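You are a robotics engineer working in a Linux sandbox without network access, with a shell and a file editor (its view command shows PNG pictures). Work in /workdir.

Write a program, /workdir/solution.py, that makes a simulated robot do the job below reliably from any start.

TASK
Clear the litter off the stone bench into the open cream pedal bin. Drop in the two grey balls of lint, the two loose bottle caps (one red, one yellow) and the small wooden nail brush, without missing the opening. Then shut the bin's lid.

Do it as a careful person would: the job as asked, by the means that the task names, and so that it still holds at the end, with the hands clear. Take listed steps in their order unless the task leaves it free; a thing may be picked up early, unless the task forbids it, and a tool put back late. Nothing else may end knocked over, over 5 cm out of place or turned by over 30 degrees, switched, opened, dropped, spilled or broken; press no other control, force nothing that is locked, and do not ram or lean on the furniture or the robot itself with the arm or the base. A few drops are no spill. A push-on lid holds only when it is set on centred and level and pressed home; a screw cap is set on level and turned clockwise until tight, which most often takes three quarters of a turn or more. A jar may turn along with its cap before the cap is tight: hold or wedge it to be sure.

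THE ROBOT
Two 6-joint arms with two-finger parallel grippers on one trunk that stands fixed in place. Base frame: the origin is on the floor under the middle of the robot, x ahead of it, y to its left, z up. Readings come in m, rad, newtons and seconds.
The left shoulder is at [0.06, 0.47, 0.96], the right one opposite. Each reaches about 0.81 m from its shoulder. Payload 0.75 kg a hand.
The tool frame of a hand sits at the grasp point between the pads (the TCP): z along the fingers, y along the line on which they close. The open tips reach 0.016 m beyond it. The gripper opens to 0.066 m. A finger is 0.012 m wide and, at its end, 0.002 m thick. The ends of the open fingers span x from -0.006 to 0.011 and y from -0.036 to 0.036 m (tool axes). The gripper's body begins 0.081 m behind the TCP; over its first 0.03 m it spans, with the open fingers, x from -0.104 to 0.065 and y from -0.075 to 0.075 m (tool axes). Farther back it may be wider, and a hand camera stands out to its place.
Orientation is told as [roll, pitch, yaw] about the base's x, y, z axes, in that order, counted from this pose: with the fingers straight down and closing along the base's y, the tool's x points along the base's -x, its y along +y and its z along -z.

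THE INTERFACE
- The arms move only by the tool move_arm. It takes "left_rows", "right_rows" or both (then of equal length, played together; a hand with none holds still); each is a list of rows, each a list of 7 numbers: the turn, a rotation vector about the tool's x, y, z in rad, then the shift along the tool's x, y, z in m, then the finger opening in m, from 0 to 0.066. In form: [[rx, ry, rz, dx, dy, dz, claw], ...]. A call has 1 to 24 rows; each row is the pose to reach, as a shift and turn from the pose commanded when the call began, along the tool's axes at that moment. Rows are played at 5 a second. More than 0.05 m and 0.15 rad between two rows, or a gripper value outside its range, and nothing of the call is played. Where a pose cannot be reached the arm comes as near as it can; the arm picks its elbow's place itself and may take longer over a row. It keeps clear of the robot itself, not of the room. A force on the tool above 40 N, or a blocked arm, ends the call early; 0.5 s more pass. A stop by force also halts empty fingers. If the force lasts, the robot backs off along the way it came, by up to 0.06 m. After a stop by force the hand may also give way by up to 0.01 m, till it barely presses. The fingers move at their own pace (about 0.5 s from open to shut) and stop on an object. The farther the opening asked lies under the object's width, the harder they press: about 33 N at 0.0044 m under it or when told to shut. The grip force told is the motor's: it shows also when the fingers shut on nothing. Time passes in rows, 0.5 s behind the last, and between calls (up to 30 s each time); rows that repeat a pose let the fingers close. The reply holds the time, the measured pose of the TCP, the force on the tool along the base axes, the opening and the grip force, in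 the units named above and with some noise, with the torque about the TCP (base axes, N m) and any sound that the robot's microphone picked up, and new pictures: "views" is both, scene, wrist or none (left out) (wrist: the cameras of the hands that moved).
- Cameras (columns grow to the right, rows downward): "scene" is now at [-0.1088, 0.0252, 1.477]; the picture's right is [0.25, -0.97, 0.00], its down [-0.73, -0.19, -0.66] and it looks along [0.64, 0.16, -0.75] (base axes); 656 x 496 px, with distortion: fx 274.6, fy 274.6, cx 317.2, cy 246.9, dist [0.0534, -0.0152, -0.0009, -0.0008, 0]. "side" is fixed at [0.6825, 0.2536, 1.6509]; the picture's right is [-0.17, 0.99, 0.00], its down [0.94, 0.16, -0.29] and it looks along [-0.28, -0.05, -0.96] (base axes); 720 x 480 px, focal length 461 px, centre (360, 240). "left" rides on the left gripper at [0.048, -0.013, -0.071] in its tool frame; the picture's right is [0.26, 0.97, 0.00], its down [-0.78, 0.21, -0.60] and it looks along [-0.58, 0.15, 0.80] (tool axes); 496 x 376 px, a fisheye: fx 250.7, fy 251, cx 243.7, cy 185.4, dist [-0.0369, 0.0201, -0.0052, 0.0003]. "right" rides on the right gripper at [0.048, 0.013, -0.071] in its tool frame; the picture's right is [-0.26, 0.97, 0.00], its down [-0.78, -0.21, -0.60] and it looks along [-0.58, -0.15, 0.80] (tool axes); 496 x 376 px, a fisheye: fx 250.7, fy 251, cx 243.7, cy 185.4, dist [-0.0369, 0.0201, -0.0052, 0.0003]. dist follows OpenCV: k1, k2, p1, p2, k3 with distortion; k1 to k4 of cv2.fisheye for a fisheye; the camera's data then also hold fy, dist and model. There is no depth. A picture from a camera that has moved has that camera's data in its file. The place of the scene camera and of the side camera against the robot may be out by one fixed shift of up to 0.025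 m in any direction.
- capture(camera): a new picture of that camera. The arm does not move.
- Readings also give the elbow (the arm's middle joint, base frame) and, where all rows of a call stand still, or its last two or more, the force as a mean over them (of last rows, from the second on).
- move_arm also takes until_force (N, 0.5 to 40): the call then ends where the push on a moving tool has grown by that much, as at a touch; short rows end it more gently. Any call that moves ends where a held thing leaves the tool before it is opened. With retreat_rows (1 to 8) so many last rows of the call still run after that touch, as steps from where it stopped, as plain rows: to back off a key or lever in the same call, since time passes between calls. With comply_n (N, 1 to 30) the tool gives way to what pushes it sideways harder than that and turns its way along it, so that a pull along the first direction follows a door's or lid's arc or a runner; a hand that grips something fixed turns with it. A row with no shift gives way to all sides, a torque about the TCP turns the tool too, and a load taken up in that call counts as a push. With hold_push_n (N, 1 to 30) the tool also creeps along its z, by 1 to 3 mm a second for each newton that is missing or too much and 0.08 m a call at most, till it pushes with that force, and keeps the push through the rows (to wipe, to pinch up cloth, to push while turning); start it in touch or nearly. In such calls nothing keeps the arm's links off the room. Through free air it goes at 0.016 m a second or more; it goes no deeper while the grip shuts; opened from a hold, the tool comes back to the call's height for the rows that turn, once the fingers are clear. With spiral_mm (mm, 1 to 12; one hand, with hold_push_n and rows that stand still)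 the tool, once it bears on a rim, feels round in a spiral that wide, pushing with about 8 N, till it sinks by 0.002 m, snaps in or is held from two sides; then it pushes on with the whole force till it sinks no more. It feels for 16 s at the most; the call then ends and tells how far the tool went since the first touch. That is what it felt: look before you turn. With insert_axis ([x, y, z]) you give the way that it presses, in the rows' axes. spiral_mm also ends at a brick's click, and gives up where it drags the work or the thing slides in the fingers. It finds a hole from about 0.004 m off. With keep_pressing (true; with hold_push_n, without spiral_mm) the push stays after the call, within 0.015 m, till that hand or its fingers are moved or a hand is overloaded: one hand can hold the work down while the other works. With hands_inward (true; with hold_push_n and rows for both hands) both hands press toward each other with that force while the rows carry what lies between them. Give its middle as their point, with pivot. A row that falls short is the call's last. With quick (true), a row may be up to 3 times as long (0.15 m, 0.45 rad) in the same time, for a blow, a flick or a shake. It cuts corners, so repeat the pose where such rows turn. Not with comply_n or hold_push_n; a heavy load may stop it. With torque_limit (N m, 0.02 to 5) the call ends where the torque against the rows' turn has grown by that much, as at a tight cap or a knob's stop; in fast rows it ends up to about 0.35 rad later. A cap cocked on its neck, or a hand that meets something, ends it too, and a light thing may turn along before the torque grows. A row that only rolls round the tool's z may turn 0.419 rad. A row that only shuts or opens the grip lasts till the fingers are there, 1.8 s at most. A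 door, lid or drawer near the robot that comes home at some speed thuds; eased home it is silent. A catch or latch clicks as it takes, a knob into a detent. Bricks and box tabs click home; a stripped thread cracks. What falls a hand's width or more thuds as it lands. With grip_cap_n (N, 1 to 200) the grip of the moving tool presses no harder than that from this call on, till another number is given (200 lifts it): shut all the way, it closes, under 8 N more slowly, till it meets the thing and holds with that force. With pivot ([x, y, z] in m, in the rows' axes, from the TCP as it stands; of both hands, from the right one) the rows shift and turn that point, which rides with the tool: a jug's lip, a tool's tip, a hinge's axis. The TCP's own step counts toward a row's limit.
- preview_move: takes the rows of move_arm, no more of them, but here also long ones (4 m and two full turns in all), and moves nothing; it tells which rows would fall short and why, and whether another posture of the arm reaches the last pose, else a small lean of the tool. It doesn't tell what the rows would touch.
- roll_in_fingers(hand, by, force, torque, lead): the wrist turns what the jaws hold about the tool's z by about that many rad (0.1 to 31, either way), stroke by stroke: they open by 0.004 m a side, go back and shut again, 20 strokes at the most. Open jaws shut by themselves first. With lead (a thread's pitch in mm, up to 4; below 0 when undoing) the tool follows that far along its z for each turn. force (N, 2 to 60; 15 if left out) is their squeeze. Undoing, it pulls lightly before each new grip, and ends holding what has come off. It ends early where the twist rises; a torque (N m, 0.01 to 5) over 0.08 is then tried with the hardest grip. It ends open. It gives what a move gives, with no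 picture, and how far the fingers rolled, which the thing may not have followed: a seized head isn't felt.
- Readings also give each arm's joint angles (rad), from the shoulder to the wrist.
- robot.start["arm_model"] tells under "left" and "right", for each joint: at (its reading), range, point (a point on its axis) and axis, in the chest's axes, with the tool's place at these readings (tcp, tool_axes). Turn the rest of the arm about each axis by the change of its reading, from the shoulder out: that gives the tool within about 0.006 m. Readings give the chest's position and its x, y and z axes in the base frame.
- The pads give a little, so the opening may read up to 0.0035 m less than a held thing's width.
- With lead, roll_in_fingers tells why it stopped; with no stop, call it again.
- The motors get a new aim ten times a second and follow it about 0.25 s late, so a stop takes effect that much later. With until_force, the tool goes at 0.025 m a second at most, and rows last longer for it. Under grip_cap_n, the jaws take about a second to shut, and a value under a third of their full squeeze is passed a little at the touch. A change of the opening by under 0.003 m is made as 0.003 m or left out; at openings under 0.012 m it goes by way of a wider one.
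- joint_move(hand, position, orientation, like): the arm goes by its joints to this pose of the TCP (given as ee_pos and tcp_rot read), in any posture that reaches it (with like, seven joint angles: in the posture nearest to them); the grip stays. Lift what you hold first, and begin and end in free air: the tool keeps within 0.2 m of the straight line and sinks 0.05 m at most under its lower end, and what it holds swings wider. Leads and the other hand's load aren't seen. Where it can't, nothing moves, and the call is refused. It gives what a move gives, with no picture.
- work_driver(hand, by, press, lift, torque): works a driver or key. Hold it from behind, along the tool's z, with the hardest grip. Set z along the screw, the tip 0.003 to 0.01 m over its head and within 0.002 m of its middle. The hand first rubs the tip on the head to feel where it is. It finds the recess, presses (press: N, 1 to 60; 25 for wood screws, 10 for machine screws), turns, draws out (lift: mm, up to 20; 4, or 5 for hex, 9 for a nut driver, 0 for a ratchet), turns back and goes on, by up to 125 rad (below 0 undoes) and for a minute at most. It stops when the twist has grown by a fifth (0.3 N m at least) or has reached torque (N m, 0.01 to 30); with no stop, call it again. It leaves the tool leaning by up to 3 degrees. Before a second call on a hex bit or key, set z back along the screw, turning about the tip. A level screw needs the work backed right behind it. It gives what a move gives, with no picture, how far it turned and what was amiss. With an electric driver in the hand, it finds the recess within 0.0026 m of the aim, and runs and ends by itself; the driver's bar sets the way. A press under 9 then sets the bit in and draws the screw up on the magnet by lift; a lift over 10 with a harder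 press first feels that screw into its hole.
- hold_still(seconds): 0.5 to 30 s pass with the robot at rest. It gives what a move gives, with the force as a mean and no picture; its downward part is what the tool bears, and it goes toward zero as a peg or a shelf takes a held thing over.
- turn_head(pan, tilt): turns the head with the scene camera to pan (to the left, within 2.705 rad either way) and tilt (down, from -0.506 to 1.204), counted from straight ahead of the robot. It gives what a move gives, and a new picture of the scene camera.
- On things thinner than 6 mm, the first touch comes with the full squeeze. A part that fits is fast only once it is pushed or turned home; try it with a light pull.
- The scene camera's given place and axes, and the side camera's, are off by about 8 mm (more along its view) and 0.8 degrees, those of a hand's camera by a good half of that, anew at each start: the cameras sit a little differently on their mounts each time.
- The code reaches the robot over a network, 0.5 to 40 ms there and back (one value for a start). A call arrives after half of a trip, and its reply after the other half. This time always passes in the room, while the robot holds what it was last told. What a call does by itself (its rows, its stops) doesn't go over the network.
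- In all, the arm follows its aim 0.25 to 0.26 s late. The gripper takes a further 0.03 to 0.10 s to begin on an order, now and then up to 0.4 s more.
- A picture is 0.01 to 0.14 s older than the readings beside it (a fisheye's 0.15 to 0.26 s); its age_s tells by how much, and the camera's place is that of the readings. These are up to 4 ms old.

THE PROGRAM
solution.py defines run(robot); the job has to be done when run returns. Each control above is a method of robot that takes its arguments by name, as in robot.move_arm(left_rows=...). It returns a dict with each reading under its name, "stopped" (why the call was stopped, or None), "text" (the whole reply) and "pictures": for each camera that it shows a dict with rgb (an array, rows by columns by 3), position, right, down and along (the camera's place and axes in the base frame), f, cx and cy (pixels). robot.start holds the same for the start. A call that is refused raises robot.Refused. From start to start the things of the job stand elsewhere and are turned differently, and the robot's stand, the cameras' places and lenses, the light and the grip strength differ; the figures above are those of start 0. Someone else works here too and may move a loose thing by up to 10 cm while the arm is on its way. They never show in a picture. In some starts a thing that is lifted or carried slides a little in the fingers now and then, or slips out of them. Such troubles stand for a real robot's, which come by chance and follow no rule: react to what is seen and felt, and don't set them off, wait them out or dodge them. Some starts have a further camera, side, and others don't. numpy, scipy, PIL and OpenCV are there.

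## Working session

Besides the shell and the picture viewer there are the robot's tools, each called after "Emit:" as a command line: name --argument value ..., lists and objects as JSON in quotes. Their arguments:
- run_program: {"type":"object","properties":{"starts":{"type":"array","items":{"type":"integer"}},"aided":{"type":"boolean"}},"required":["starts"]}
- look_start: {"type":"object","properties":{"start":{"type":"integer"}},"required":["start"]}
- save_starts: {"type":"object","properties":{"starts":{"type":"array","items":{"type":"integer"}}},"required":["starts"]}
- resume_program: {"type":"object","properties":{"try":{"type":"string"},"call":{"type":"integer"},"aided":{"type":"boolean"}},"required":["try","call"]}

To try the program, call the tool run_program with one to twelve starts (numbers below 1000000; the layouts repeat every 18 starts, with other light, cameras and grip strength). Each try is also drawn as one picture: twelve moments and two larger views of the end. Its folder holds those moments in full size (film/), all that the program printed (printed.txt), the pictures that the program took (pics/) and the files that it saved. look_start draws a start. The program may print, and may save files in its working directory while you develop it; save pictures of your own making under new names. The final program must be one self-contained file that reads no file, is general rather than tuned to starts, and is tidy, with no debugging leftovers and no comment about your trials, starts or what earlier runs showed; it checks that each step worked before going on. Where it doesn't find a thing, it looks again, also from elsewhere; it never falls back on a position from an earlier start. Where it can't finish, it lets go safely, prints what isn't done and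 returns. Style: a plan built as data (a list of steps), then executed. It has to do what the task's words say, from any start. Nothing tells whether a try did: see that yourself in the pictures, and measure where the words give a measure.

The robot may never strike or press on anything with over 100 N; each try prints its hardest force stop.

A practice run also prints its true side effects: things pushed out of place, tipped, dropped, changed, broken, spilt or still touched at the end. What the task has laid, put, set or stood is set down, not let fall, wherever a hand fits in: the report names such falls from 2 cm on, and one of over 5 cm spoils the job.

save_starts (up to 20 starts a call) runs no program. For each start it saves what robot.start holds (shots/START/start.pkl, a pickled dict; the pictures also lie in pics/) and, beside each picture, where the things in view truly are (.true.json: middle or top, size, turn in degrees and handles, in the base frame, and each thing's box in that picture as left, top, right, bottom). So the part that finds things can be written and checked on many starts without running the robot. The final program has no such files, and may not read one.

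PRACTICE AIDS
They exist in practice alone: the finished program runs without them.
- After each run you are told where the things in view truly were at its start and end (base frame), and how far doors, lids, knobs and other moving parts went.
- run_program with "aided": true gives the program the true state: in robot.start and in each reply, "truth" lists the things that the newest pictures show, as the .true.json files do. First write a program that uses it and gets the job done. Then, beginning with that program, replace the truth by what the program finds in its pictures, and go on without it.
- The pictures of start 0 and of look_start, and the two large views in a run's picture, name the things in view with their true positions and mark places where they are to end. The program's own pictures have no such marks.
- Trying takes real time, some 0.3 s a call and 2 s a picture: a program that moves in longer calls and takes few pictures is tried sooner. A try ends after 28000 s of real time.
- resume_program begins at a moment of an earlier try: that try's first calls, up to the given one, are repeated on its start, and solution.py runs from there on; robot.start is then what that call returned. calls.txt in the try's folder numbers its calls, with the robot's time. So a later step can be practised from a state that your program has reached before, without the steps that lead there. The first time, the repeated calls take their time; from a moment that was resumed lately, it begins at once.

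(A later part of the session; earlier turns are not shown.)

Emit:
run_program --starts '[108,109,110,111,112,113,114,115,116,117,118,119]'

```text
start 108: the program ran to its end; ended at 280 s after 246 calls; force stops 0; side effects: none; picture: runs/010_start108/film.png
truly, at the start (base frame, m): ball of lint middle [0.448, 0.421, 0.858]; pedal bin middle [0.45, 0.18, 0.372], turned 180.0 degrees; ball of lint middle [0.53, 0.417, 0.859]; lid middle [0.45, 0.5, 0.864], turned -90.0 degrees; lid middle [0.54, 0.5, 0.868], turned -90.0 degrees; nail brush middle [0.7, 0.445, 0.867], turned 17.0 degrees; pedal bin lid middle [0.45, 0.032, 0.674], turned to 94.0 degrees (shut 0.0, open 94.0)
truly, at the end (base frame, m): ball of lint middle [0.522, 0.12, 0.233]; pedal bin middle [0.45, 0.18, 0.372], turned 180.0 degrees; ball of lint middle [0.382, 0.217, 0.232]; lid middle [0.496, 0.266, 0.238], turned -171.0 degrees; lid middle [0.424, 0.094, 0.242], turned 53.0 degrees; nail brush middle [0.494, 0.119, 0.247], turned -118.0 degrees; pedal bin lid middle [0.45, 0.181, 0.563], turned to -0.0 degrees (shut 0.0, open 94.0)
truly, parts that move: pedal bin lid turns from 0 (shut) to 94 (open) degrees: 94 at the start, -0 to 94 on the way, -0 at the end; pedal turns from 0 (shut) to 6 (open) degrees: -0 at the start, -0 to -0 on the way, -0 at the end
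bench at height 0.847 with: ball of lint, red cap, nail brush, ball of lint, yellow cap
bin's rim at [0.437 0.179 0.536], radius 0.118, hinge towards 276 degrees, lid at 110
ball of lint at [0.451 0.417 0.848], reached within [0.5 0.4 1.5] mm
DBG dark 1.0
DBG dark 1.0
the ball of lint is in the bin
ball of lint at [0.534 0.416 0.849], reached within [-0.1 -0.9  1.5] mm
DBG dark 0.9980788
DBG dark 1.0
the ball of lint is in the bin
red cap at [0.453 0.5   0.849], reached within [ 1.6 -0.2  0.7] mm
DBG dark 0.978634
DBG dark 0.9904762
the red cap is in the bin
yellow cap at [0.542 0.5   0.85 ], reached within [-0.5 -0.1  0.4] mm
DBG dark 0.84364235
DBG dark 0.9927277
the yellow cap is in the bin
nail brush at [0.703 0.448 0.849], reached within [-11.   -6.3  36. ] mm
the nail brush is not between the fingers
nail brush at [0.704 0.449 0.849], reached within [-11.1  -2.5  21.1] mm
the nail brush is not between the fingers
nail brush at [0.703 0.449 0.849], reached within [-4.2 -1.7  9. ] mm
DBG dark nan
DBG dark 1.0
the nail brush is in the bin
the lid is shut
all done

start 109: the program ran to its end; ended at 359 s after 337 calls; force stops 0; side effects: none; picture: runs/010_start109/film.png
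truly, at the start (base frame, m): ball of lint middle [0.448, 0.421, 0.858]; pedal bin middle [0.45, 0.18, 0.372], turned 180.0 degrees; ball of lint middle [0.53, 0.417, 0.859]; lid middle [0.45, 0.5, 0.864], turned -90.0 degrees; lid middle [0.54, 0.5, 0.868], turned -90.0 degrees; nail brush middle [0.724, 0.484, 0.867], turned 127.0 degrees; pedal bin lid middle [0.45, 0.032, 0.674], turned to 94.0 degrees (shut 0.0, open 94.0)
truly, at the end (base frame, m): ball of lint middle [0.536, 0.164, 0.232]; pedal bin middle [0.45, 0.18, 0.372], turned 180.0 degrees; ball of lint middle [0.525, 0.135, 0.233]; lid middle [0.439, 0.188, 0.238], turned -98.0 degrees; lid middle [0.436, 0.188, 0.242], turned -96.0 degrees; nail brush middle [0.783, 0.536, 0.867], turned 127.0 degrees; pedal bin lid middle [0.45, 0.032, 0.674], turned to 94.0 degrees (shut 0.0, open 94.0)
truly, parts that move: pedal bin lid turns from 0 (shut) to 94 (open) degrees: 94 at the start, 94 to 94 on the way, 94 at the end; pedal turns from 0 (shut) to 6 (open) degrees: -0 at the start, -0 to -0 on the way, -0 at the end
bench at height 0.851 with: ball of lint, red cap, nail brush, ball of lint, yellow cap
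bin's rim at [0.45  0.182 0.519], radius 0.121, hinge towards 270 degrees, lid at 102
ball of lint at [0.45  0.419 0.851], reached within [-1.  1. -2.] mm
DBG dark 1.0
DBG dark 1.0
the ball of lint is in the bin
ball of lint at [0.532 0.416 0.851], reached within [ 0.1 -0.5  0.2] mm
DBG dark 1.0
DBG dark 1.0
the ball of lint is in the bin
red cap at [0.451 0.499 0.851], reached within [ 2.3  1.7 -0.3] mm
DBG dark 0.93705857
DBG dark 0.975
the red cap is in the bin
yellow cap at [0.541 0.5   0.852], reached within [-0.  -0.4  1.3] mm
DBG dark 0.94890094
DBG dark 0.9576534
the yellow cap is in the bin
cannot check bench: some litter stays on it
not done: throw away the nail brush; check bench; shut lid; withdraw

start 110: the program ran to its end; ended at 232 s after 197 calls; force stops 0; side effects: none; picture: runs/010_start110/film.png
truly, at the start (base frame, m): ball of lint middle [0.448, 0.421, 0.858]; pedal bin middle [0.45, 0.18, 0.372], turned 180.0 degrees; ball of lint middle [0.53, 0.417, 0.859]; lid middle [0.45, 0.5, 0.864], turned -90.0 degrees; lid middle [0.54, 0.5, 0.868], turned -90.0 degrees; nail brush middle [0.663, 0.488, 0.867], turned -48.0 degrees; pedal bin lid middle [0.45, 0.032, 0.674], turned to 94.0 degrees (shut 0.0, open 94.0)
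truly, at the end (base frame, m): ball of lint middle [0.457, 0.279, 0.235]; pedal bin middle [0.45, 0.18, 0.372], turned 180.0 degrees; ball of lint middle [0.511, 0.177, 0.233]; lid middle [0.391, 0.24, 0.238], turned -144.0 degrees; lid middle [0.517, 0.175, 0.242], turned -124.0 degrees; nail brush middle [0.422, 0.166, 0.241], turned -180.0 degrees; pedal bin lid middle [0.45, 0.181, 0.563], turned to -0.0 degrees (shut 0.0, open 94.0)
truly, parts that move: pedal bin lid turns from 0 (shut) to 94 (open) degrees: 94 at the start, -0 to 94 on the way, -0 at the end; pedal turns from 0 (shut) to 6 (open) degrees: -0 at the start, -0 to -0 on the way, -0 at the end
bench at height 0.853 with: ball of lint, red cap, nail brush, ball of lint, yellow cap
bin's rim at [0.461 0.182 0.545], radius 0.115, hinge towards 267 degrees, lid at 98
ball of lint at [0.451 0.42  0.853], reached within [-0.1 -0.8  0. ] mm
DBG dark 1.0
DBG dark 0.99604744
the ball of lint is in the bin
ball of lint at [0.533 0.417 0.854], reached within [ 0.7  0.3 -1.9] mm
DBG dark 1.0
DBG dark 1.0
the ball of lint is in the bin
red cap at [0.451 0.5   0.853], reached within [0.3 1.5 1.6] mm
DBG dark 0.857934
DBG dark 0.975844
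the red cap is in the bin
yellow cap at [0.54  0.499 0.854], reached within [1.1 0.2 0.8] mm
DBG dark 0.80590624
DBG dark 0.93825954
the yellow cap is in the bin
nail brush at [0.662 0.487 0.854], reached within [ 0.8 -0.8 -0.4] mm
DBG dark 0.8238385
DBG dark 0.99986976
the nail brush is in the bin
the lid is shut
all done

start 111: the program ran to its end; ended at 234 s after 201 calls; force stops 0; side effects: none; picture: runs/010_start111/film.png
truly, at the start (base frame, m): ball of lint middle [0.398, 0.371, 0.858]; pedal bin middle [0.4, 0.13, 0.372], turned 180.0 degrees; ball of lint middle [0.48, 0.367, 0.859]; lid middle [0.4, 0.45, 0.864], turned -90.0 degrees; lid middle [0.49, 0.45, 0.868], turned -90.0 degrees; nail brush middle [0.668, 0.484, 0.867], turned -153.0 degrees; pedal bin lid middle [0.4, -0.018, 0.674], turned to 94.0 degrees (shut 0.0, open 94.0)
truly, at the end (base frame, m): ball of lint middle [0.362, 0.2, 0.232]; pedal bin middle [0.4, 0.13, 0.372], turned 180.0 degrees; ball of lint middle [0.343, 0.092, 0.232]; lid middle [0.447, 0.201, 0.238], turned 16.0 degrees; lid middle [0.485, 0.139, 0.242], turned -80.0 degrees; nail brush middle [0.359, 0.14, 0.241], turned -4.0 degrees; pedal bin lid middle [0.4, 0.131, 0.563], turned to -0.0 degrees (shut 0.0, open 94.0)
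truly, parts that move: pedal bin lid turns from 0 (shut) to 94 (open) degrees: 94 at the start, -0 to 94 on the way, -0 at the end; pedal turns from 0 (shut) to 6 (open) degrees: -0 at the start, -0 to -0 on the way, -0 at the end
bench at height 0.851 with: ball of lint, red cap, ball of lint, yellow cap, nail brush
bin's rim at [0.408 0.126 0.566], radius 0.110, hinge towards 270 degrees, lid at 102
ball of lint at [0.401 0.37  0.852], reached within [ 0.1 -1.2  1.3] mm
DBG dark 1.0
DBG dark 1.0
the ball of lint is in the bin
ball of lint at [0.482 0.366 0.852], reached within [0.9 0.3 0.5] mm
DBG dark 1.0
DBG dark 1.0
the ball of lint is in the bin
red cap at [0.402 0.45  0.851], reached within [-0.4  0.3 -1.1] mm
DBG dark 0.8450172
DBG dark 0.95046425
the red cap is in the bin
yellow cap at [0.491 0.449 0.852], reached within [0.1 0.3 0.5] mm
DBG dark 0.77185947
DBG dark 0.9348905
the yellow cap is in the bin
nail brush at [0.671 0.483 0.852], reached within [ 1.5 -0.5  5.2] mm
DBG dark 0.7747053
DBG dark 1.0
the nail brush is in the bin
the lid is shut
all done

start 112: the program ran to its end; ended at 230 s after 196 calls; force stops 0; side effects: none; picture: runs/010_start112/film.png
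truly, at the start (base frame, m): ball of lint middle [0.448, 0.421, 0.858]; pedal bin middle [0.45, 0.18, 0.372], turned 180.0 degrees; ball of lint middle [0.53, 0.417, 0.859]; lid middle [0.45, 0.5, 0.864], turned -90.0 degrees; lid middle [0.54, 0.5, 0.868], turned -90.0 degrees; nail brush middle [0.657, 0.432, 0.867], turned -104.0 degrees; pedal bin lid middle [0.45, 0.032, 0.674], turned to 94.0 degrees (shut 0.0, open 94.0)
truly, at the end (base frame, m): ball of lint middle [0.516, 0.253, 0.233]; pedal bin middle [0.45, 0.18, 0.372], turned 180.0 degrees; ball of lint middle [0.513, 0.101, 0.232]; lid middle [0.45, 0.188, 0.238], turned -92.0 degrees; lid middle [0.452, 0.185, 0.242], turned -81.0 degrees; nail brush middle [0.452, 0.183, 0.277], turned -96.0 degrees; pedal bin lid middle [0.45, 0.181, 0.563], turned to -0.0 degrees (shut 0.0, open 94.0)
truly, parts that move: pedal bin lid turns from 0 (shut) to 94 (open) degrees: 94 at the start, -0 to 94 on the way, -0 at the end; pedal turns from 0 (shut) to 6 (open) degrees: -0 at the start, -0 to -0 on the way, -0 at the end
bench at height 0.850 with: ball of lint, red cap, nail brush, ball of lint, yellow cap
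bin's rim at [0.454 0.179 0.559], radius 0.111, hinge towards 270 degrees, lid at 98
ball of lint at [0.451 0.419 0.851], reached within [ 0.7 -1.3  2.4] mm
DBG dark 1.0
DBG dark 1.0
the ball of lint is in the bin
ball of lint at [0.532 0.416 0.852], reached within [-0.1  0.5  0.8] mm
DBG dark 1.0
DBG dark 1.0
the ball of lint is in the bin
red cap at [0.452 0.5   0.851], reached within [0.8 0.8 0.2] mm
DBG dark 0.9392135
DBG dark 0.9925926
the red cap is in the bin
yellow cap at [0.542 0.5   0.851], reached within [0.1 0.1 0.4] mm
DBG dark 0.97117347
DBG dark 0.9879518
the yellow cap is in the bin
nail brush at [0.658 0.433 0.852], reached within [ 1.1 -0.9  1.4] mm
DBG dark 0.9966114
DBG dark 1.0
the nail brush is in the bin
the lid is shut
all done

start 113: the program ran to its end; ended at 223 s after 194 calls; force stops 0; side effects: none; picture: runs/010_start113/film.png
truly, at the start (base frame, m): ball of lint middle [0.448, 0.421, 0.858]; pedal bin middle [0.45, 0.18, 0.372], turned 180.0 degrees; ball of lint middle [0.53, 0.417, 0.859]; lid middle [0.45, 0.5, 0.864], turned -90.0 degrees; lid middle [0.54, 0.5, 0.868], turned -90.0 degrees; nail brush middle [0.668, 0.57, 0.867], turned 15.0 degrees; pedal bin lid middle [0.45, 0.032, 0.674], turned to 94.0 degrees (shut 0.0, open 94.0)
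truly, at the end (base frame, m): ball of lint middle [0.488, 0.275, 0.233]; pedal bin middle [0.45, 0.18, 0.372], turned 180.0 degrees; ball of lint middle [0.477, 0.085, 0.238]; lid middle [0.542, 0.144, 0.238], turned -133.0 degrees; lid middle [0.396, 0.242, 0.249], turned 49.0 degrees; nail brush middle [0.475, 0.228, 0.241], turned 178.0 degrees; pedal bin lid middle [0.45, 0.181, 0.563], turned to -0.0 degrees (shut 0.0, open 94.0)
truly, parts that move: pedal bin lid turns from 0 (shut) to 94 (open) degrees: 94 at the start, -0 to 94 on the way, -0 at the end; pedal turns from 0 (shut) to 6 (open) degrees: -0 at the start, -0 to -0 on the way, -0 at the end
bench at height 0.852 with: ball of lint, red cap, ball of lint, yellow cap, nail brush
bin's rim at [0.455 0.182 0.55 ], radius 0.115, hinge towards 267 degrees, lid at 98
ball of lint at [0.45  0.42  0.852], reached within [1.3 1.  0.4] mm
DBG dark 1.0
DBG dark 0.99604744
the ball of lint is in the bin
ball of lint at [0.532 0.417 0.852], reached within [ 1.1 -2.1  1.6] mm
DBG dark 1.0
DBG dark 1.0
the ball of lint is in the bin
red cap at [0.451 0.499 0.852], reached within [ 1.4  0.5 -0.4] mm
DBG dark 0.77199167
DBG dark 0.9509397
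the red cap is in the bin
yellow cap at [0.54  0.499 0.853], reached within [-0.5 -1.  -2.1] mm
DBG dark 0.8700711
DBG dark 0.95223755
the yellow cap is in the bin
nail brush at [0.67  0.568 0.852], reached within [-5.5 -0.7 -4. ] mm
DBG dark 0.85889643
DBG dark 0.9621519
the nail brush is in the bin
the lid is shut
all done

start 114: the program ran to its end; ended at 241 s after 200 calls; force stops 0; side effects: none; picture: runs/010_start114/film.png
truly, at the start (base frame, m): ball of lint middle [0.398, 0.371, 0.858]; pedal bin middle [0.4, 0.13, 0.372], turned -180.0 degrees; ball of lint middle [0.48, 0.367, 0.859]; lid middle [0.4, 0.45, 0.864], turned -90.0 degrees; lid middle [0.49, 0.45, 0.868], turned -90.0 degrees; nail brush middle [0.691, 0.445, 0.867], turned -159.0 degrees; pedal bin lid middle [0.4, -0.018, 0.674], turned to 94.0 degrees (shut 0.0, open 94.0)
truly, at the end (base frame, m): ball of lint middle [0.422, 0.219, 0.232]; pedal bin middle [0.4, 0.13, 0.372], turned -180.0 degrees; ball of lint middle [0.482, 0.071, 0.233]; lid middle [0.41, 0.14, 0.238], turned -90.0 degrees; lid middle [0.474, 0.113, 0.249], turned -95.0 degrees; nail brush middle [0.328, 0.151, 0.241], turned -112.0 degrees; pedal bin lid middle [0.4, 0.131, 0.563], turned to -0.0 degrees (shut 0.0, open 94.0)
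truly, parts that move: pedal bin lid turns from 0 (shut) to 94 (open) degrees: 94 at the start, -0 to 94 on the way, -0 at the end; pedal turns from 0 (shut) to 6 (open) degrees: -0 at the start, -0 to -0 on the way, -0 at the end
bench at height 0.854 with: ball of lint, red cap, ball of lint, yellow cap, nail brush
bin's rim at [0.415 0.125 0.534], radius 0.118, hinge towards 267 degrees, lid at 102
ball of lint at [0.401 0.369 0.853], reached within [ 1.7 -1.  -0.9] mm
DBG dark 1.0
DBG dark 1.0
the ball of lint is in the bin
ball of lint at [0.482 0.366 0.854], reached within [-0.  -1.2 -1.9] mm
DBG dark 0.9961471
DBG dark 1.0
the ball of lint is in the bin
red cap at [0.401 0.45  0.854], reached within [0.3 0.4 0.9] mm
DBG dark 0.89525354
DBG dark 0.98841697
the red cap is in the bin
yellow cap at [0.49  0.45  0.855], reached within [ 0.3 -0.7 -1.2] mm
DBG dark 0.96603644
DBG dark 0.9695216
the yellow cap is in the bin
nail brush at [0.692 0.443 0.854], reached within [-1.5  1.4 10.2] mm
DBG dark 1.0
DBG dark 1.0
the nail brush is in the bin
the lid is shut
all done

start 115: the program ran to its end; ended at 234 s after 202 calls; force stops 0; side effects: none; picture: runs/010_start115/film.png
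truly, at the start (base frame, m): ball of lint middle [0.398, 0.371, 0.858]; pedal bin middle [0.4, 0.13, 0.372], turned 180.0 degrees; ball of lint middle [0.48, 0.367, 0.859]; lid middle [0.4, 0.45, 0.864], turned -90.0 degrees; lid middle [0.49, 0.45, 0.868], turned -90.0 degrees; nail brush middle [0.617, 0.416, 0.867], turned -160.0 degrees; pedal bin lid middle [0.4, -0.018, 0.674], turned to 94.0 degrees (shut 0.0, open 94.0)
truly, at the end (base frame, m): ball of lint middle [0.489, 0.169, 0.232]; pedal bin middle [0.4, 0.13, 0.372], turned 180.0 degrees; ball of lint middle [0.45, 0.064, 0.233]; lid middle [0.458, 0.125, 0.238], turned -79.0 degrees; lid middle [0.461, 0.125, 0.242], turned -80.0 degrees; nail brush middle [0.34, 0.111, 0.241], turned -3.0 degrees; pedal bin lid middle [0.4, 0.131, 0.563], turned to -0.0 degrees (shut 0.0, open 94.0)
truly, parts that move: pedal bin lid turns from 0 (shut) to 94 (open) degrees: 94 at the start, -0 to 94 on the way, -0 at the end; pedal turns from 0 (shut) to 6 (open) degrees: -0 at the start, -0 to -0 on the way, -0 at the end
bench at height 0.850 with: ball of lint, red cap, ball of lint, nail brush, yellow cap
bin's rim at [0.407 0.108 0.519], radius 0.121, hinge towards 270 degrees, lid at 98
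ball of lint at [0.402 0.365 0.851], reached within [ 0.3 -1.7 -0.6] mm
DBG dark 1.0
DBG dark 0.99848527
the ball of lint is in the bin
ball of lint at [0.482 0.362 0.851], reached within [-0.5 -0.7 -0.3] mm
DBG dark 1.0
DBG dark 1.0
the ball of lint is in the bin
red cap at [0.402 0.449 0.85 ], reached within [-0.3  1.2  0.3] mm
DBG dark 0.83350897
DBG dark 0.98657715
the red cap is in the bin
yellow cap at [0.491 0.449 0.851], reached within [1.2 0.1 1. ] mm
DBG dark 0.8500642
DBG dark 0.9766074
the yellow cap is in the bin
nail brush at [0.621 0.414 0.851], reached within [ 0.8 -1.3  0.4] mm
DBG dark 0.88448536
DBG dark 0.9837099
the nail brush is in the bin
the lid is shut
all done

start 116: the program ran to its end; ended at 235 s after 200 calls; force stops 0; side effects: none; picture: runs/010_start116/film.png
truly, at the start (base frame, m): ball of lint middle [0.398, 0.371, 0.858]; pedal bin middle [0.4, 0.13, 0.372], turned 180.0 degrees; ball of lint middle [0.48, 0.367, 0.859]; lid middle [0.4, 0.45, 0.864], turned -90.0 degrees; lid middle [0.49, 0.45, 0.868], turned -90.0 degrees; nail brush middle [0.624, 0.535, 0.867], turned -101.0 degrees; pedal bin lid middle [0.4, -0.018, 0.674], turned to 94.0 degrees (shut 0.0, open 94.0)
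truly, at the end (base frame, m): ball of lint middle [0.479, 0.162, 0.232]; pedal bin middle [0.4, 0.13, 0.372], turned 180.0 degrees; ball of lint middle [0.455, 0.181, 0.236]; lid middle [0.411, 0.125, 0.238], turned -79.0 degrees; lid middle [0.33, 0.186, 0.242], turned -161.0 degrees; nail brush middle [0.349, 0.108, 0.241], turned 80.0 degrees; pedal bin lid middle [0.4, 0.131, 0.563], turned to -0.0 degrees (shut 0.0, open 94.0)
truly, parts that move: pedal bin lid turns from 0 (shut) to 94 (open) degrees: 94 at the start, -0 to 94 on the way, -0 at the end; pedal turns from 0 (shut) to 6 (open) degrees: -0 at the start, -0 to -0 on the way, -0 at the end
bench at height 0.849 with: ball of lint, red cap, ball of lint, yellow cap, nail brush
bin's rim at [0.391 0.121 0.563], radius 0.110, hinge towards 273 degrees, lid at 98
ball of lint at [0.4   0.367 0.85 ], reached within [ 0.4 -0.3  1.3] mm
DBG dark 1.0
DBG dark 1.0
the ball of lint is in the bin
ball of lint at [0.482 0.364 0.85 ], reached within [ 0.8 -0.7 -1.5] mm
DBG dark 1.0
DBG dark 1.0
the ball of lint is in the bin
red cap at [0.402 0.449 0.85 ], reached within [-1.  -0.9  0.2] mm
DBG dark 0.83785826
DBG dark 0.9831855
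the red cap is in the bin
yellow cap at [0.492 0.45  0.85 ], reached within [ 0.2  1.2 -0.9] mm
DBG dark 0.8356155
DBG dark 0.9746835
the yellow cap is in the bin
nail brush at [0.624 0.539 0.85 ], reached within [-0.8  1.5 -2.1] mm
DBG dark nan
DBG dark 1.0
the nail brush is in the bin
the lid is shut
all done

start 117: the program ran to its end; ended at 233 s after 201 calls; force stops 0; side effects: none; picture: runs/010_start117/film.png
truly, at the start (base frame, m): ball of lint middle [0.448, 0.421, 0.858]; pedal bin middle [0.45, 0.18, 0.372], turned 180.0 degrees; ball of lint middle [0.53, 0.417, 0.859]; lid middle [0.45, 0.5, 0.864], turned -90.0 degrees; lid middle [0.54, 0.5, 0.868], turned -90.0 degrees; nail brush middle [0.671, 0.46, 0.867], turned 177.0 degrees; pedal bin lid middle [0.45, 0.032, 0.674], turned to 94.0 degrees (shut 0.0, open 94.0)
truly, at the end (base frame, m): ball of lint middle [0.489, 0.267, 0.232]; pedal bin middle [0.45, 0.18, 0.372], turned 180.0 degrees; ball of lint middle [0.551, 0.19, 0.233]; lid middle [0.513, 0.199, 0.238], turned -133.0 degrees; lid middle [0.516, 0.202, 0.242], turned -125.0 degrees; nail brush middle [0.405, 0.141, 0.241], turned -31.0 degrees; pedal bin lid middle [0.45, 0.181, 0.563], turned to -0.0 degrees (shut 0.0, open 94.0)
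truly, parts that move: pedal bin lid turns from 0 (shut) to 94 (open) degrees: 94 at the start, -0 to 94 on the way, -0 at the end; pedal turns from 0 (shut) to 6 (open) degrees: -0 at the start, -0 to -0 on the way, -0 at the end
bench at height 0.855 with: ball of lint, red cap, nail brush, ball of lint, yellow cap
bin's rim at [0.463 0.198 0.539], radius 0.117, hinge towards 264 degrees, lid at 102
ball of lint at [0.45  0.421 0.855], reached within [ 1.7  0.1 -1.5] mm
DBG dark 1.0
DBG dark 1.0
the ball of lint is in the bin
ball of lint at [0.532 0.419 0.855], reached within [-0.1  1.6  1.6] mm
DBG dark 1.0
DBG dark 1.0
the ball of lint is in the bin
red cap at [0.45  0.5   0.854], reached within [-2.3  0.9 -0.7] mm
DBG dark 0.88659644
DBG dark 0.9876792
the red cap is in the bin
yellow cap at [0.54  0.499 0.855], reached within [-1.3  1.2 -0.6] mm
DBG dark 0.8132493
DBG dark 0.9779553
the yellow cap is in the bin
nail brush at [0.671 0.458 0.854], reached within [-0.2 -0.2 -0.8] mm
DBG dark 0.96991163
DBG dark 1.0
the nail brush is in the bin
the lid is shut
all done

start 118: the program ran to its end; ended at 225 s after 195 calls; force stops 0; side effects: none; picture: runs/010_start118/film.png
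truly, at the start (base frame, m): ball of lint middle [0.448, 0.421, 0.858]; pedal bin middle [0.45, 0.18, 0.372], turned 180.0 degrees; ball of lint middle [0.53, 0.417, 0.859]; lid middle [0.45, 0.5, 0.864], turned -90.0 degrees; lid middle [0.54, 0.5, 0.868], turned -90.0 degrees; nail brush middle [0.662, 0.497, 0.867], turned -17.0 degrees; pedal bin lid middle [0.45, 0.032, 0.674], turned to 94.0 degrees (shut 0.0, open 94.0)
truly, at the end (base frame, m): ball of lint middle [0.471, 0.273, 0.232]; pedal bin middle [0.45, 0.18, 0.372], turned 180.0 degrees; ball of lint middle [0.498, 0.09, 0.233]; lid middle [0.431, 0.186, 0.238], turned -102.0 degrees; lid middle [0.433, 0.182, 0.242], turned -80.0 degrees; nail brush middle [0.439, 0.172, 0.278], turned 21.0 degrees; pedal bin lid middle [0.45, 0.181, 0.563], turned to -0.0 degrees (shut 0.0, open 94.0)
truly, parts that move: pedal bin lid turns from 0 (shut) to 94 (open) degrees: 94 at the start, -0 to 94 on the way, -0 at the end; pedal turns from 0 (shut) to 6 (open) degrees: -0 at the start, -0 to -0 on the way, -0 at the end
bench at height 0.847 with: ball of lint, red cap, nail brush, ball of lint, yellow cap
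bin's rim at [0.436 0.171 0.551], radius 0.114, hinge towards 276 degrees, lid at 102
ball of lint at [0.452 0.417 0.849], reached within [0.8 0.  0.8] mm
DBG dark 1.0
DBG dark 1.0
the ball of lint is in the bin
ball of lint at [0.533 0.416 0.849], reached within [ 0.4 -0.5 -0.2] mm
DBG dark 1.0
DBG dark 0.9990625
the ball of lint is in the bin
red cap at [0.453 0.5   0.848], reached within [0.6 0.4 1. ] mm
DBG dark 0.8863402
DBG dark 0.964088
the red cap is in the bin
yellow cap at [0.542 0.5   0.849], reached within [ 1.7 -0.8  0.8] mm
DBG dark 0.86991376
DBG dark 0.9481908
the yellow cap is in the bin
nail brush at [0.667 0.499 0.849], reached within [ 0.6  0.1 -0.4] mm
DBG dark 0.8410532
DBG dark 1.0
the nail brush is in the bin
the lid is shut
all done

start 119: the program ran to its end; ended at 233 s after 200 calls; force stops 0; side effects: none; picture: runs/010_start119/film.png
truly, at the start (base frame, m): ball of lint middle [0.398, 0.371, 0.858]; pedal bin middle [0.4, 0.13, 0.372], turned 180.0 degrees; ball of lint middle [0.48, 0.367, 0.859]; lid middle [0.4, 0.45, 0.864], turned -90.0 degrees; lid middle [0.49, 0.45, 0.868], turned -90.0 degrees; nail brush middle [0.613, 0.536, 0.867], turned 76.0 degrees; pedal bin lid middle [0.4, -0.018, 0.674], turned to 94.0 degrees (shut 0.0, open 94.0)
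truly, at the end (base frame, m): ball of lint middle [0.444, 0.219, 0.232]; pedal bin middle [0.4, 0.13, 0.372], turned 180.0 degrees; ball of lint middle [0.351, 0.081, 0.233]; lid middle [0.453, 0.096, 0.238], turned -91.0 degrees; lid middle [0.449, 0.096, 0.242], turned -112.0 degrees; nail brush middle [0.386, 0.198, 0.241], turned 14.0 degrees; pedal bin lid middle [0.4, 0.131, 0.563], turned to -0.0 degrees (shut 0.0, open 94.0)
truly, parts that move: pedal bin lid turns from 0 (shut) to 94 (open) degrees: 94 at the start, -0 to 94 on the way, -0 at the end; pedal turns from 0 (shut) to 6 (open) degrees: -0 at the start, -0 to -0 on the way, -0 at the end
bench at height 0.850 with: ball of lint, red cap, ball of lint, yellow cap, nail brush
bin's rim at [0.405 0.116 0.52 ], radius 0.121, hinge towards 270 degrees, lid at 102
ball of lint at [0.401 0.368 0.851], reached within [ 0.2 -0.9  1.9] mm
DBG dark 1.0
DBG dark 1.0
the ball of lint is in the bin
ball of lint at [0.482 0.364 0.851], reached within [-0.2  1.1  3.5] mm
DBG dark 1.0
DBG dark 1.0
the ball of lint is in the bin
red cap at [0.401 0.45  0.851], reached within [0.6 0.4 1.2] mm
DBG dark 0.81395257
DBG dark 0.94251406
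the red cap is in the bin
yellow cap at [0.491 0.449 0.852], reached within [-1.7  0.7 -0.2] mm
DBG dark 0.79142374
DBG dark 0.95611703
the yellow cap is in the bin
nail brush at [0.615 0.537 0.852], reached within [-0.2  1.2 -1.1] mm
DBG dark nan
DBG dark 1.0
the nail brush is in the bin
the lid is shut
all done
```

```bash
cd /workdir && awk '/yellow cap is in the bin/{f=1} f' runs/010_start109/log.txt | cut -c1-230 | head -70
```

```text
## the yellow cap is in the bin
154.9 move l n=1 d=[-0.0, -0.0, -21.0] c=0.066 {} p=[0.4512, 0.1881, 0.9618] rot=[0.026, 0.028, -0.003] F=[1.7, 1.0, -8.4] w=0.0657 g=0.1 stop=None 
158.0 move l n=12 d=[-211.0, 339.0, -40.0] c=0.066 {} p=[0.6618, 0.5268, 1.0145] rot=[0.126, -0.587, -0.846] F=[-23.5, -6.2, -6.3] w=0.0657 g=0.0 stop=None 
158.7 move l n=1 d=[12.0, -1.0, 33.0] c=0.066 {} p=[0.6698, 0.5232, 0.9836] rot=[0.124, -0.546, -0.853] F=[-15.3, -2.3, -1.9] w=0.0657 g=0.0 stop=None 
159.9 hold l  {'seconds': 0.7} p=[0.6702, 0.5233, 0.9831] rot=[0.126, -0.545, -0.853] F=[-14.1, -2.2, -0.4] w=0.0657 g=0.0 stop=None 
   capture
160.9 move l n=2 d=[-3.0, -2.0, 46.0] c=0.066 {} p=[0.6895, 0.5052, 0.9499] rot=[0.169, -0.545, -0.876] F=[-2.9, 0.5, 4.7] w=0.0657 g=0.1 stop=None 
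162.1 hold l  {'seconds': 0.7} p=[0.6899, 0.5051, 0.9483] rot=[0.167, -0.545, -0.876] F=[-4.3, 0.4, 3.6] w=0.0657 g=0.1 stop=None 
   capture
163.8 move l n=5 d=[52.0, 53.0, -35.0] c=0.066 {} p=[0.6847, 0.5832, 0.933] rot=[0.309, -0.976, -0.819] F=[19.4, 9.4, -5.1] w=0.0657 g=0.0 stop=None 
164.5 move l n=1 d=[-7.0, 4.0, 2.0] c=0.066 {} p=[0.6889, 0.585, 0.939] rot=[0.375, -1.004, -0.862] F=[18.8, 7.6, -4.5] w=0.0657 g=0.0 stop=None 
165.8 hold l  {'seconds': 0.7} p=[0.6889, 0.5852, 0.9394] rot=[0.377, -1.005, -0.862] F=[14.8, 7.9, -5.8] w=0.0657 g=0.1 stop=None 
   capture
166.5 move l n=1 d=[-5.0, 1.0, -33.0] c=0.066 {} p=[0.6679, 0.5967, 0.9629] rot=[0.385, -1.01, -0.862] F=[17.0, 6.4, -5.1] w=0.0657 g=0.1 stop=None 
169.3 move l n=11 d=[-47.0, -283.0, -231.0] c=0.066 {} p=[0.3537, 0.42, 1.0623] rot=[0.023, -0.012, 0.0] F=[2.3, 1.2, -7.2] w=0.0657 g=0.0 stop=None 
170.5 hold l  {'seconds': 0.7} p=[0.3528, 0.4191, 1.0631] rot=[0.025, -0.011, 0.0] F=[3.4, -0.3, -6.7] w=0.0657 g=0.1 stop=None 
   capture
173.3 move l n=11 d=[-326.0, 156.0, 96.0] c=0.066 {} p=[0.6808, 0.572, 0.9837] rot=[0.381, -0.867, -0.866] F=[-15.2, -6.7, -0.1] w=0.0657 g=0.0 stop=None 
174.0 move l n=1 d=[22.0, -3.0, 22.0] c=0.066 {} p=[0.6872, 0.5747, 0.959] rot=[0.382, -0.867, -0.868] F=[2.2, 0.3, 5.3] w=0.0657 g=0.1 stop=None 
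174.7 move l n=1 d=[4.0, -2.0, 3.0] c=0.066 {} p=[0.687, 0.5755, 0.9516] rot=[0.37, -0.862, -0.855] F=[-5.2, -0.3, 3.0] w=0.0657 g=0.1 stop=None 
175.9 hold l  {'seconds': 0.7} p=[0.6869, 0.5756, 0.9511] rot=[0.37, -0.862, -0.853] F=[-5.2, -1.8, 3.4] w=0.0657 g=0.1 stop=None 
   capture
176.9 move l n=2 d=[0.0, 0.0, 46.0] c=0.066 {} p=[0.7182, 0.5626, 0.9184] rot=[0.385, -0.918, -0.84] F=[-16.8, -4.1, 2.8] w=0.0657 g=0.1 stop=None 
177.7 move l n=1 d=[-5.0, 2.0, -0.0] c=0.066 {} p=[0.7222, 0.562, 0.9224] rot=[0.413, -0.927, -0.857] F=[-17.2, -4.3, 3.4] w=0.0657 g=0.1 stop=None 
178.9 hold l  {'seconds': 0.7} p=[0.7226, 0.562, 0.9232] rot=[0.417, -0.93, -0.861] F=[-15.5, -4.0, 2.9] w=0.0657 g=0.0 stop=None 
   capture
179.9 move l n=2 d=[-17.0, 5.0, -41.0] c=0.066 {} p=[0.7007, 0.5692, 0.9392] rot=[0.386, -0.92, -0.836] F=[18.3, 5.5, -5.2] w=0.0657 g=0.2 stop=None 
180.6 move l n=1 d=[-10.0, 5.0, -31.0] c=0.066 {} p=[0.6824, 0.5783, 0.9686] rot=[0.396, -0.93, -0.847] F=[19.3, 6.3, -2.2] w=0.0657 g=0.1 stop=None 
181.4 move l n=1 d=[14.0, -4.0, 20.0] c=0.066 {} p=[0.6879, 0.5759, 0.9701] rot=[0.462, -0.944, -0.902] F=[-0.1, 1.5, 4.8] w=0.0657 g=0.0 stop=None 
182.1 move l n=1 d=[18.0, -6.0, 15.0] c=0.066 {} p=[0.6899, 0.5743, 0.9418] rot=[0.4, -0.925, -0.853] F=[-17.0, -4.9, 1.7] w=0.0657 g=0.1 stop=None 
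183.3 hold l  {'seconds': 0.7} p=[0.6905, 0.5741, 0.9412] rot=[0.402, -0.925, -0.854] F=[-14.6, -4.2, 2.1] w=0.0657 g=0.1 stop=None 
   capture
186.1 move l n=11 d=[-34.0, -263.0, -277.0] c=0.066 {} p=[0.3645, 0.4218, 1.0528] rot=[0.007, 0.011, 0.005] F=[10.9, -0.4, -1.2] w=0.0657 g=0.0 stop=None 
187.3 hold l  {'seconds': 0.7} p=[0.3634, 0.4206, 1.0536] rot=[0.009, 0.012, 0.005] F=[11.4, -1.0, 0.1] w=0.0657 g=0.0 stop=None 
   capture
190.1 move l n=11 d=[-319.0, 157.0, 80.0] c=0.066 {} p=[0.6802, 0.5804, 0.9789] rot=[0.337, -0.895, -0.827] F=[-15.4, -6.8, -0.5] w=0.0657 g=0.1 stop=None 
190.8 move l n=1 d=[18.0, -5.0, 24.0] c=0.066 {} p=[0.6885, 0.5781, 0.9516] rot=[0.332, -0.901, -0.827] F=[-14.6, -2.9, 1.9] w=0.0657 g=0.0 stop=None 
192.1 hold l  {'seconds': 0.7} p=[0.689, 0.578, 0.9513] rot=[0.333, -0.902, -0.826] F=[-13.8, -3.6, 2.2] w=0.0657 g=0.1 stop=None 
   capture
193.1 move l n=2 d=[1.0, -3.0, 47.0] c=0.066 {} p=[0.7202, 0.5605, 0.9226] rot=[0.409, -0.92, -0.857] F=[-17.2, -5.0, 3.2] w=0.0657 g=0.0 stop=None 
194.3 hold l  {'seconds': 0.7} p=[0.7209, 0.5605, 0.9224] rot=[0.41, -0.921, -0.857] F=[-15.8, -3.7, 3.7] w=0.0657 g=0.1 stop=None 
   capture
195.4 move l n=2 d=[-17.0, 5.0, -42.0] c=0.066 {} p=[0.7005, 0.5665, 0.9371] rot=[0.375, -0.913, -0.827] F=[19.5, 4.9, -4.7] w=0.0657 g=0.0 stop=None 
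196.1 move l n=1 d=[-11.0, 6.0, -32.0] c=0.066 {} p=[0.6828, 0.5771, 0.9666] rot=[0.398, -0.929, -0.838] F=[18.5, 6.3, -2.7] w=0.0657 g=0.1 stop=None 
196.8 move l n=1 d=[12.0, -4.0, 19.0] c=0.066 {} p=[0.6875, 0.5734, 0.9682] rot=[0.452, -0.939, -0.883] F=[-10.0, -2.7, 2.4] w=0.0657 g=0.1 stop=None 
197.5 move l n=1 d=[17.0, -4.0, 15.0] c=0.066 {} p=[0.6923, 0.573, 0.9457] rot=[0.412, -0.927, -0.852] F=[-16.8, -4.0, 1.8] w=0.0657 g=0.1 stop=None 
198.8 hold l  {'seconds': 0.7} p=[0.6927, 0.5728, 0.9453] rot=[0.414, -0.926, -0.854] F=[-12.1, -2.6, 3.5] w=0.0657 g=0.1 stop=None 
   capture
201.6 move l n=11 d=[-30.0, -261.0, -280.0] c=0.066 {} p=[0.3626, 0.4217, 1.0525] rot=[0.002, 0.0, 0.002] F=[12.9, -1.3, 1.9] w=0.0657 g=0.0 stop=None 
202.8 hold l  {'seconds': 0.7} p=[0.3616, 0.4214, 1.0524] rot=[0.003, 0.005, 0.005] F=[10.4, -0.4, 0.8] w=0.0657 g=0.0 stop=None 
   capture
205.6 move l n=11 d=[-319.0, 153.0, 77.0] c=0.066 {} p=[0.6759, 0.5752, 0.9846] rot=[0.337, -0.862, -0.813] F=[-16.4, -6.8, -1.0] w=0.0657 g=0.1 stop=None 
206.4 move l n=1 d=[18.0, -2.0, 28.0] c=0.066 {} p=[0.6873, 0.5768, 0.9531] rot=[0.33, -0.86, -0.813] F=[-16.2, -4.7, 1.0] w=0.0657 g=0.0 stop=None 
207.6 hold l  {'seconds': 0.7} p=[0.6881, 0.5765, 0.953] rot=[0.332, -0.862, -0.813] F=[-16.0, -3.8, 1.3] w=0.0657 g=0.1 stop=None 
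   capture
208.6 move l n=2 d=[1.0, -1.0, 47.0] c=0.066 {} p=[0.7221, 0.5634, 0.9196] rot=[0.407, -0.923, -0.862] F=[-18.3, -4.8, 3.4] w=0.0657 g=0.0 stop=None 
209.8 hold l  {'seconds': 0.7} p=[0.723, 0.5634, 0.9202] rot=[0.409, -0.927, -0.862] F=[-16.0, -4.1, 2.7] w=0.0657 g=0.1 stop=None 
   capture
210.8 move l n=2 d=[-19.0, 6.0, -43.0] c=0.066 {} p=[0.7019, 0.5673, 0.9388] rot=[0.376, -0.918, -0.836] F=[19.1, 5.6, -5.8] w=0.0657 g=0.0 stop=None 
211.6 move l n=1 d=[-9.0, 6.0, -33.0] c=0.066 {} p=[0.6832, 0.5773, 0.9679] rot=[0.405, -0.925, -0.852] F=[20.3, 5.7, -2.7] w=0.0657 g=0.1 stop=None 
212.3 move l n=1 d=[14.0, -3.0, 19.0] c=0.066 {} p=[0.6878, 0.5746, 0.9678] rot=[0.445, -0.941, -0.887] F=[-16.5, -4.6, 1.1] w=0.0657 g=0.0 stop=None 
213.0 move l n=1 d=[17.0, -4.0, 15.0] c=0.066 {} p=[0.6935, 0.5763, 0.9451] rot=[0.414, -0.929, -0.868] F=[-16.4, -5.6, 1.7] w=0.0657 g=0.1 stop=None 
214.2 hold l  {'seconds': 0.7} p=[0.6939, 0.5763, 0.9453] rot=[0.415, -0.928, -0.869] F=[-15.3, -5.2, 1.8] w=0.0657 g=0.1 stop=None 
   capture
217.2 move l n=12 d=[-34.0, -267.0, -277.0] c=0.066 {} p=[0.3651, 0.4183, 1.0527] rot=[0.005, 0.009, 0.004] F=[7.0, -0.4, -2.5] w=0.0657 g=0.1 stop=None 
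218.4 hold l  {'seconds': 0.7} p=[0.3643, 0.418, 1.0533] rot=[0.005, 0.01, 0.004] F=[9.7, 0.7, -1.0] w=0.0657 g=0.0 stop=None 
   capture
221.2 move l n=11 d=[-318.0, 160.0, 80.0] c=0.066 {} p=[0.6735, 0.577, 0.978] rot=[0.34, -0.895, -0.825] F=[-15.9, -7.6, -0.2] w=0.0657 g=0.1 stop=None 
222.0 move l n=1 d=[15.0, 1.0, 27.0] c=0.066 {} p=[0.6874, 0.5797, 0.9504] rot=[0.332, -0.899, -0.82] F=[-15.6, -4.9, 1.3] w=0.0657 g=0.0 stop=None 
223.2 hold l  {'seconds': 0.7} p=[0.6879, 0.5796, 0.9504] rot=[0.333, -0.9, -0.82] F=[-15.7, -3.7, 1.5] w=0.0657 g=0.1 stop=None 
```

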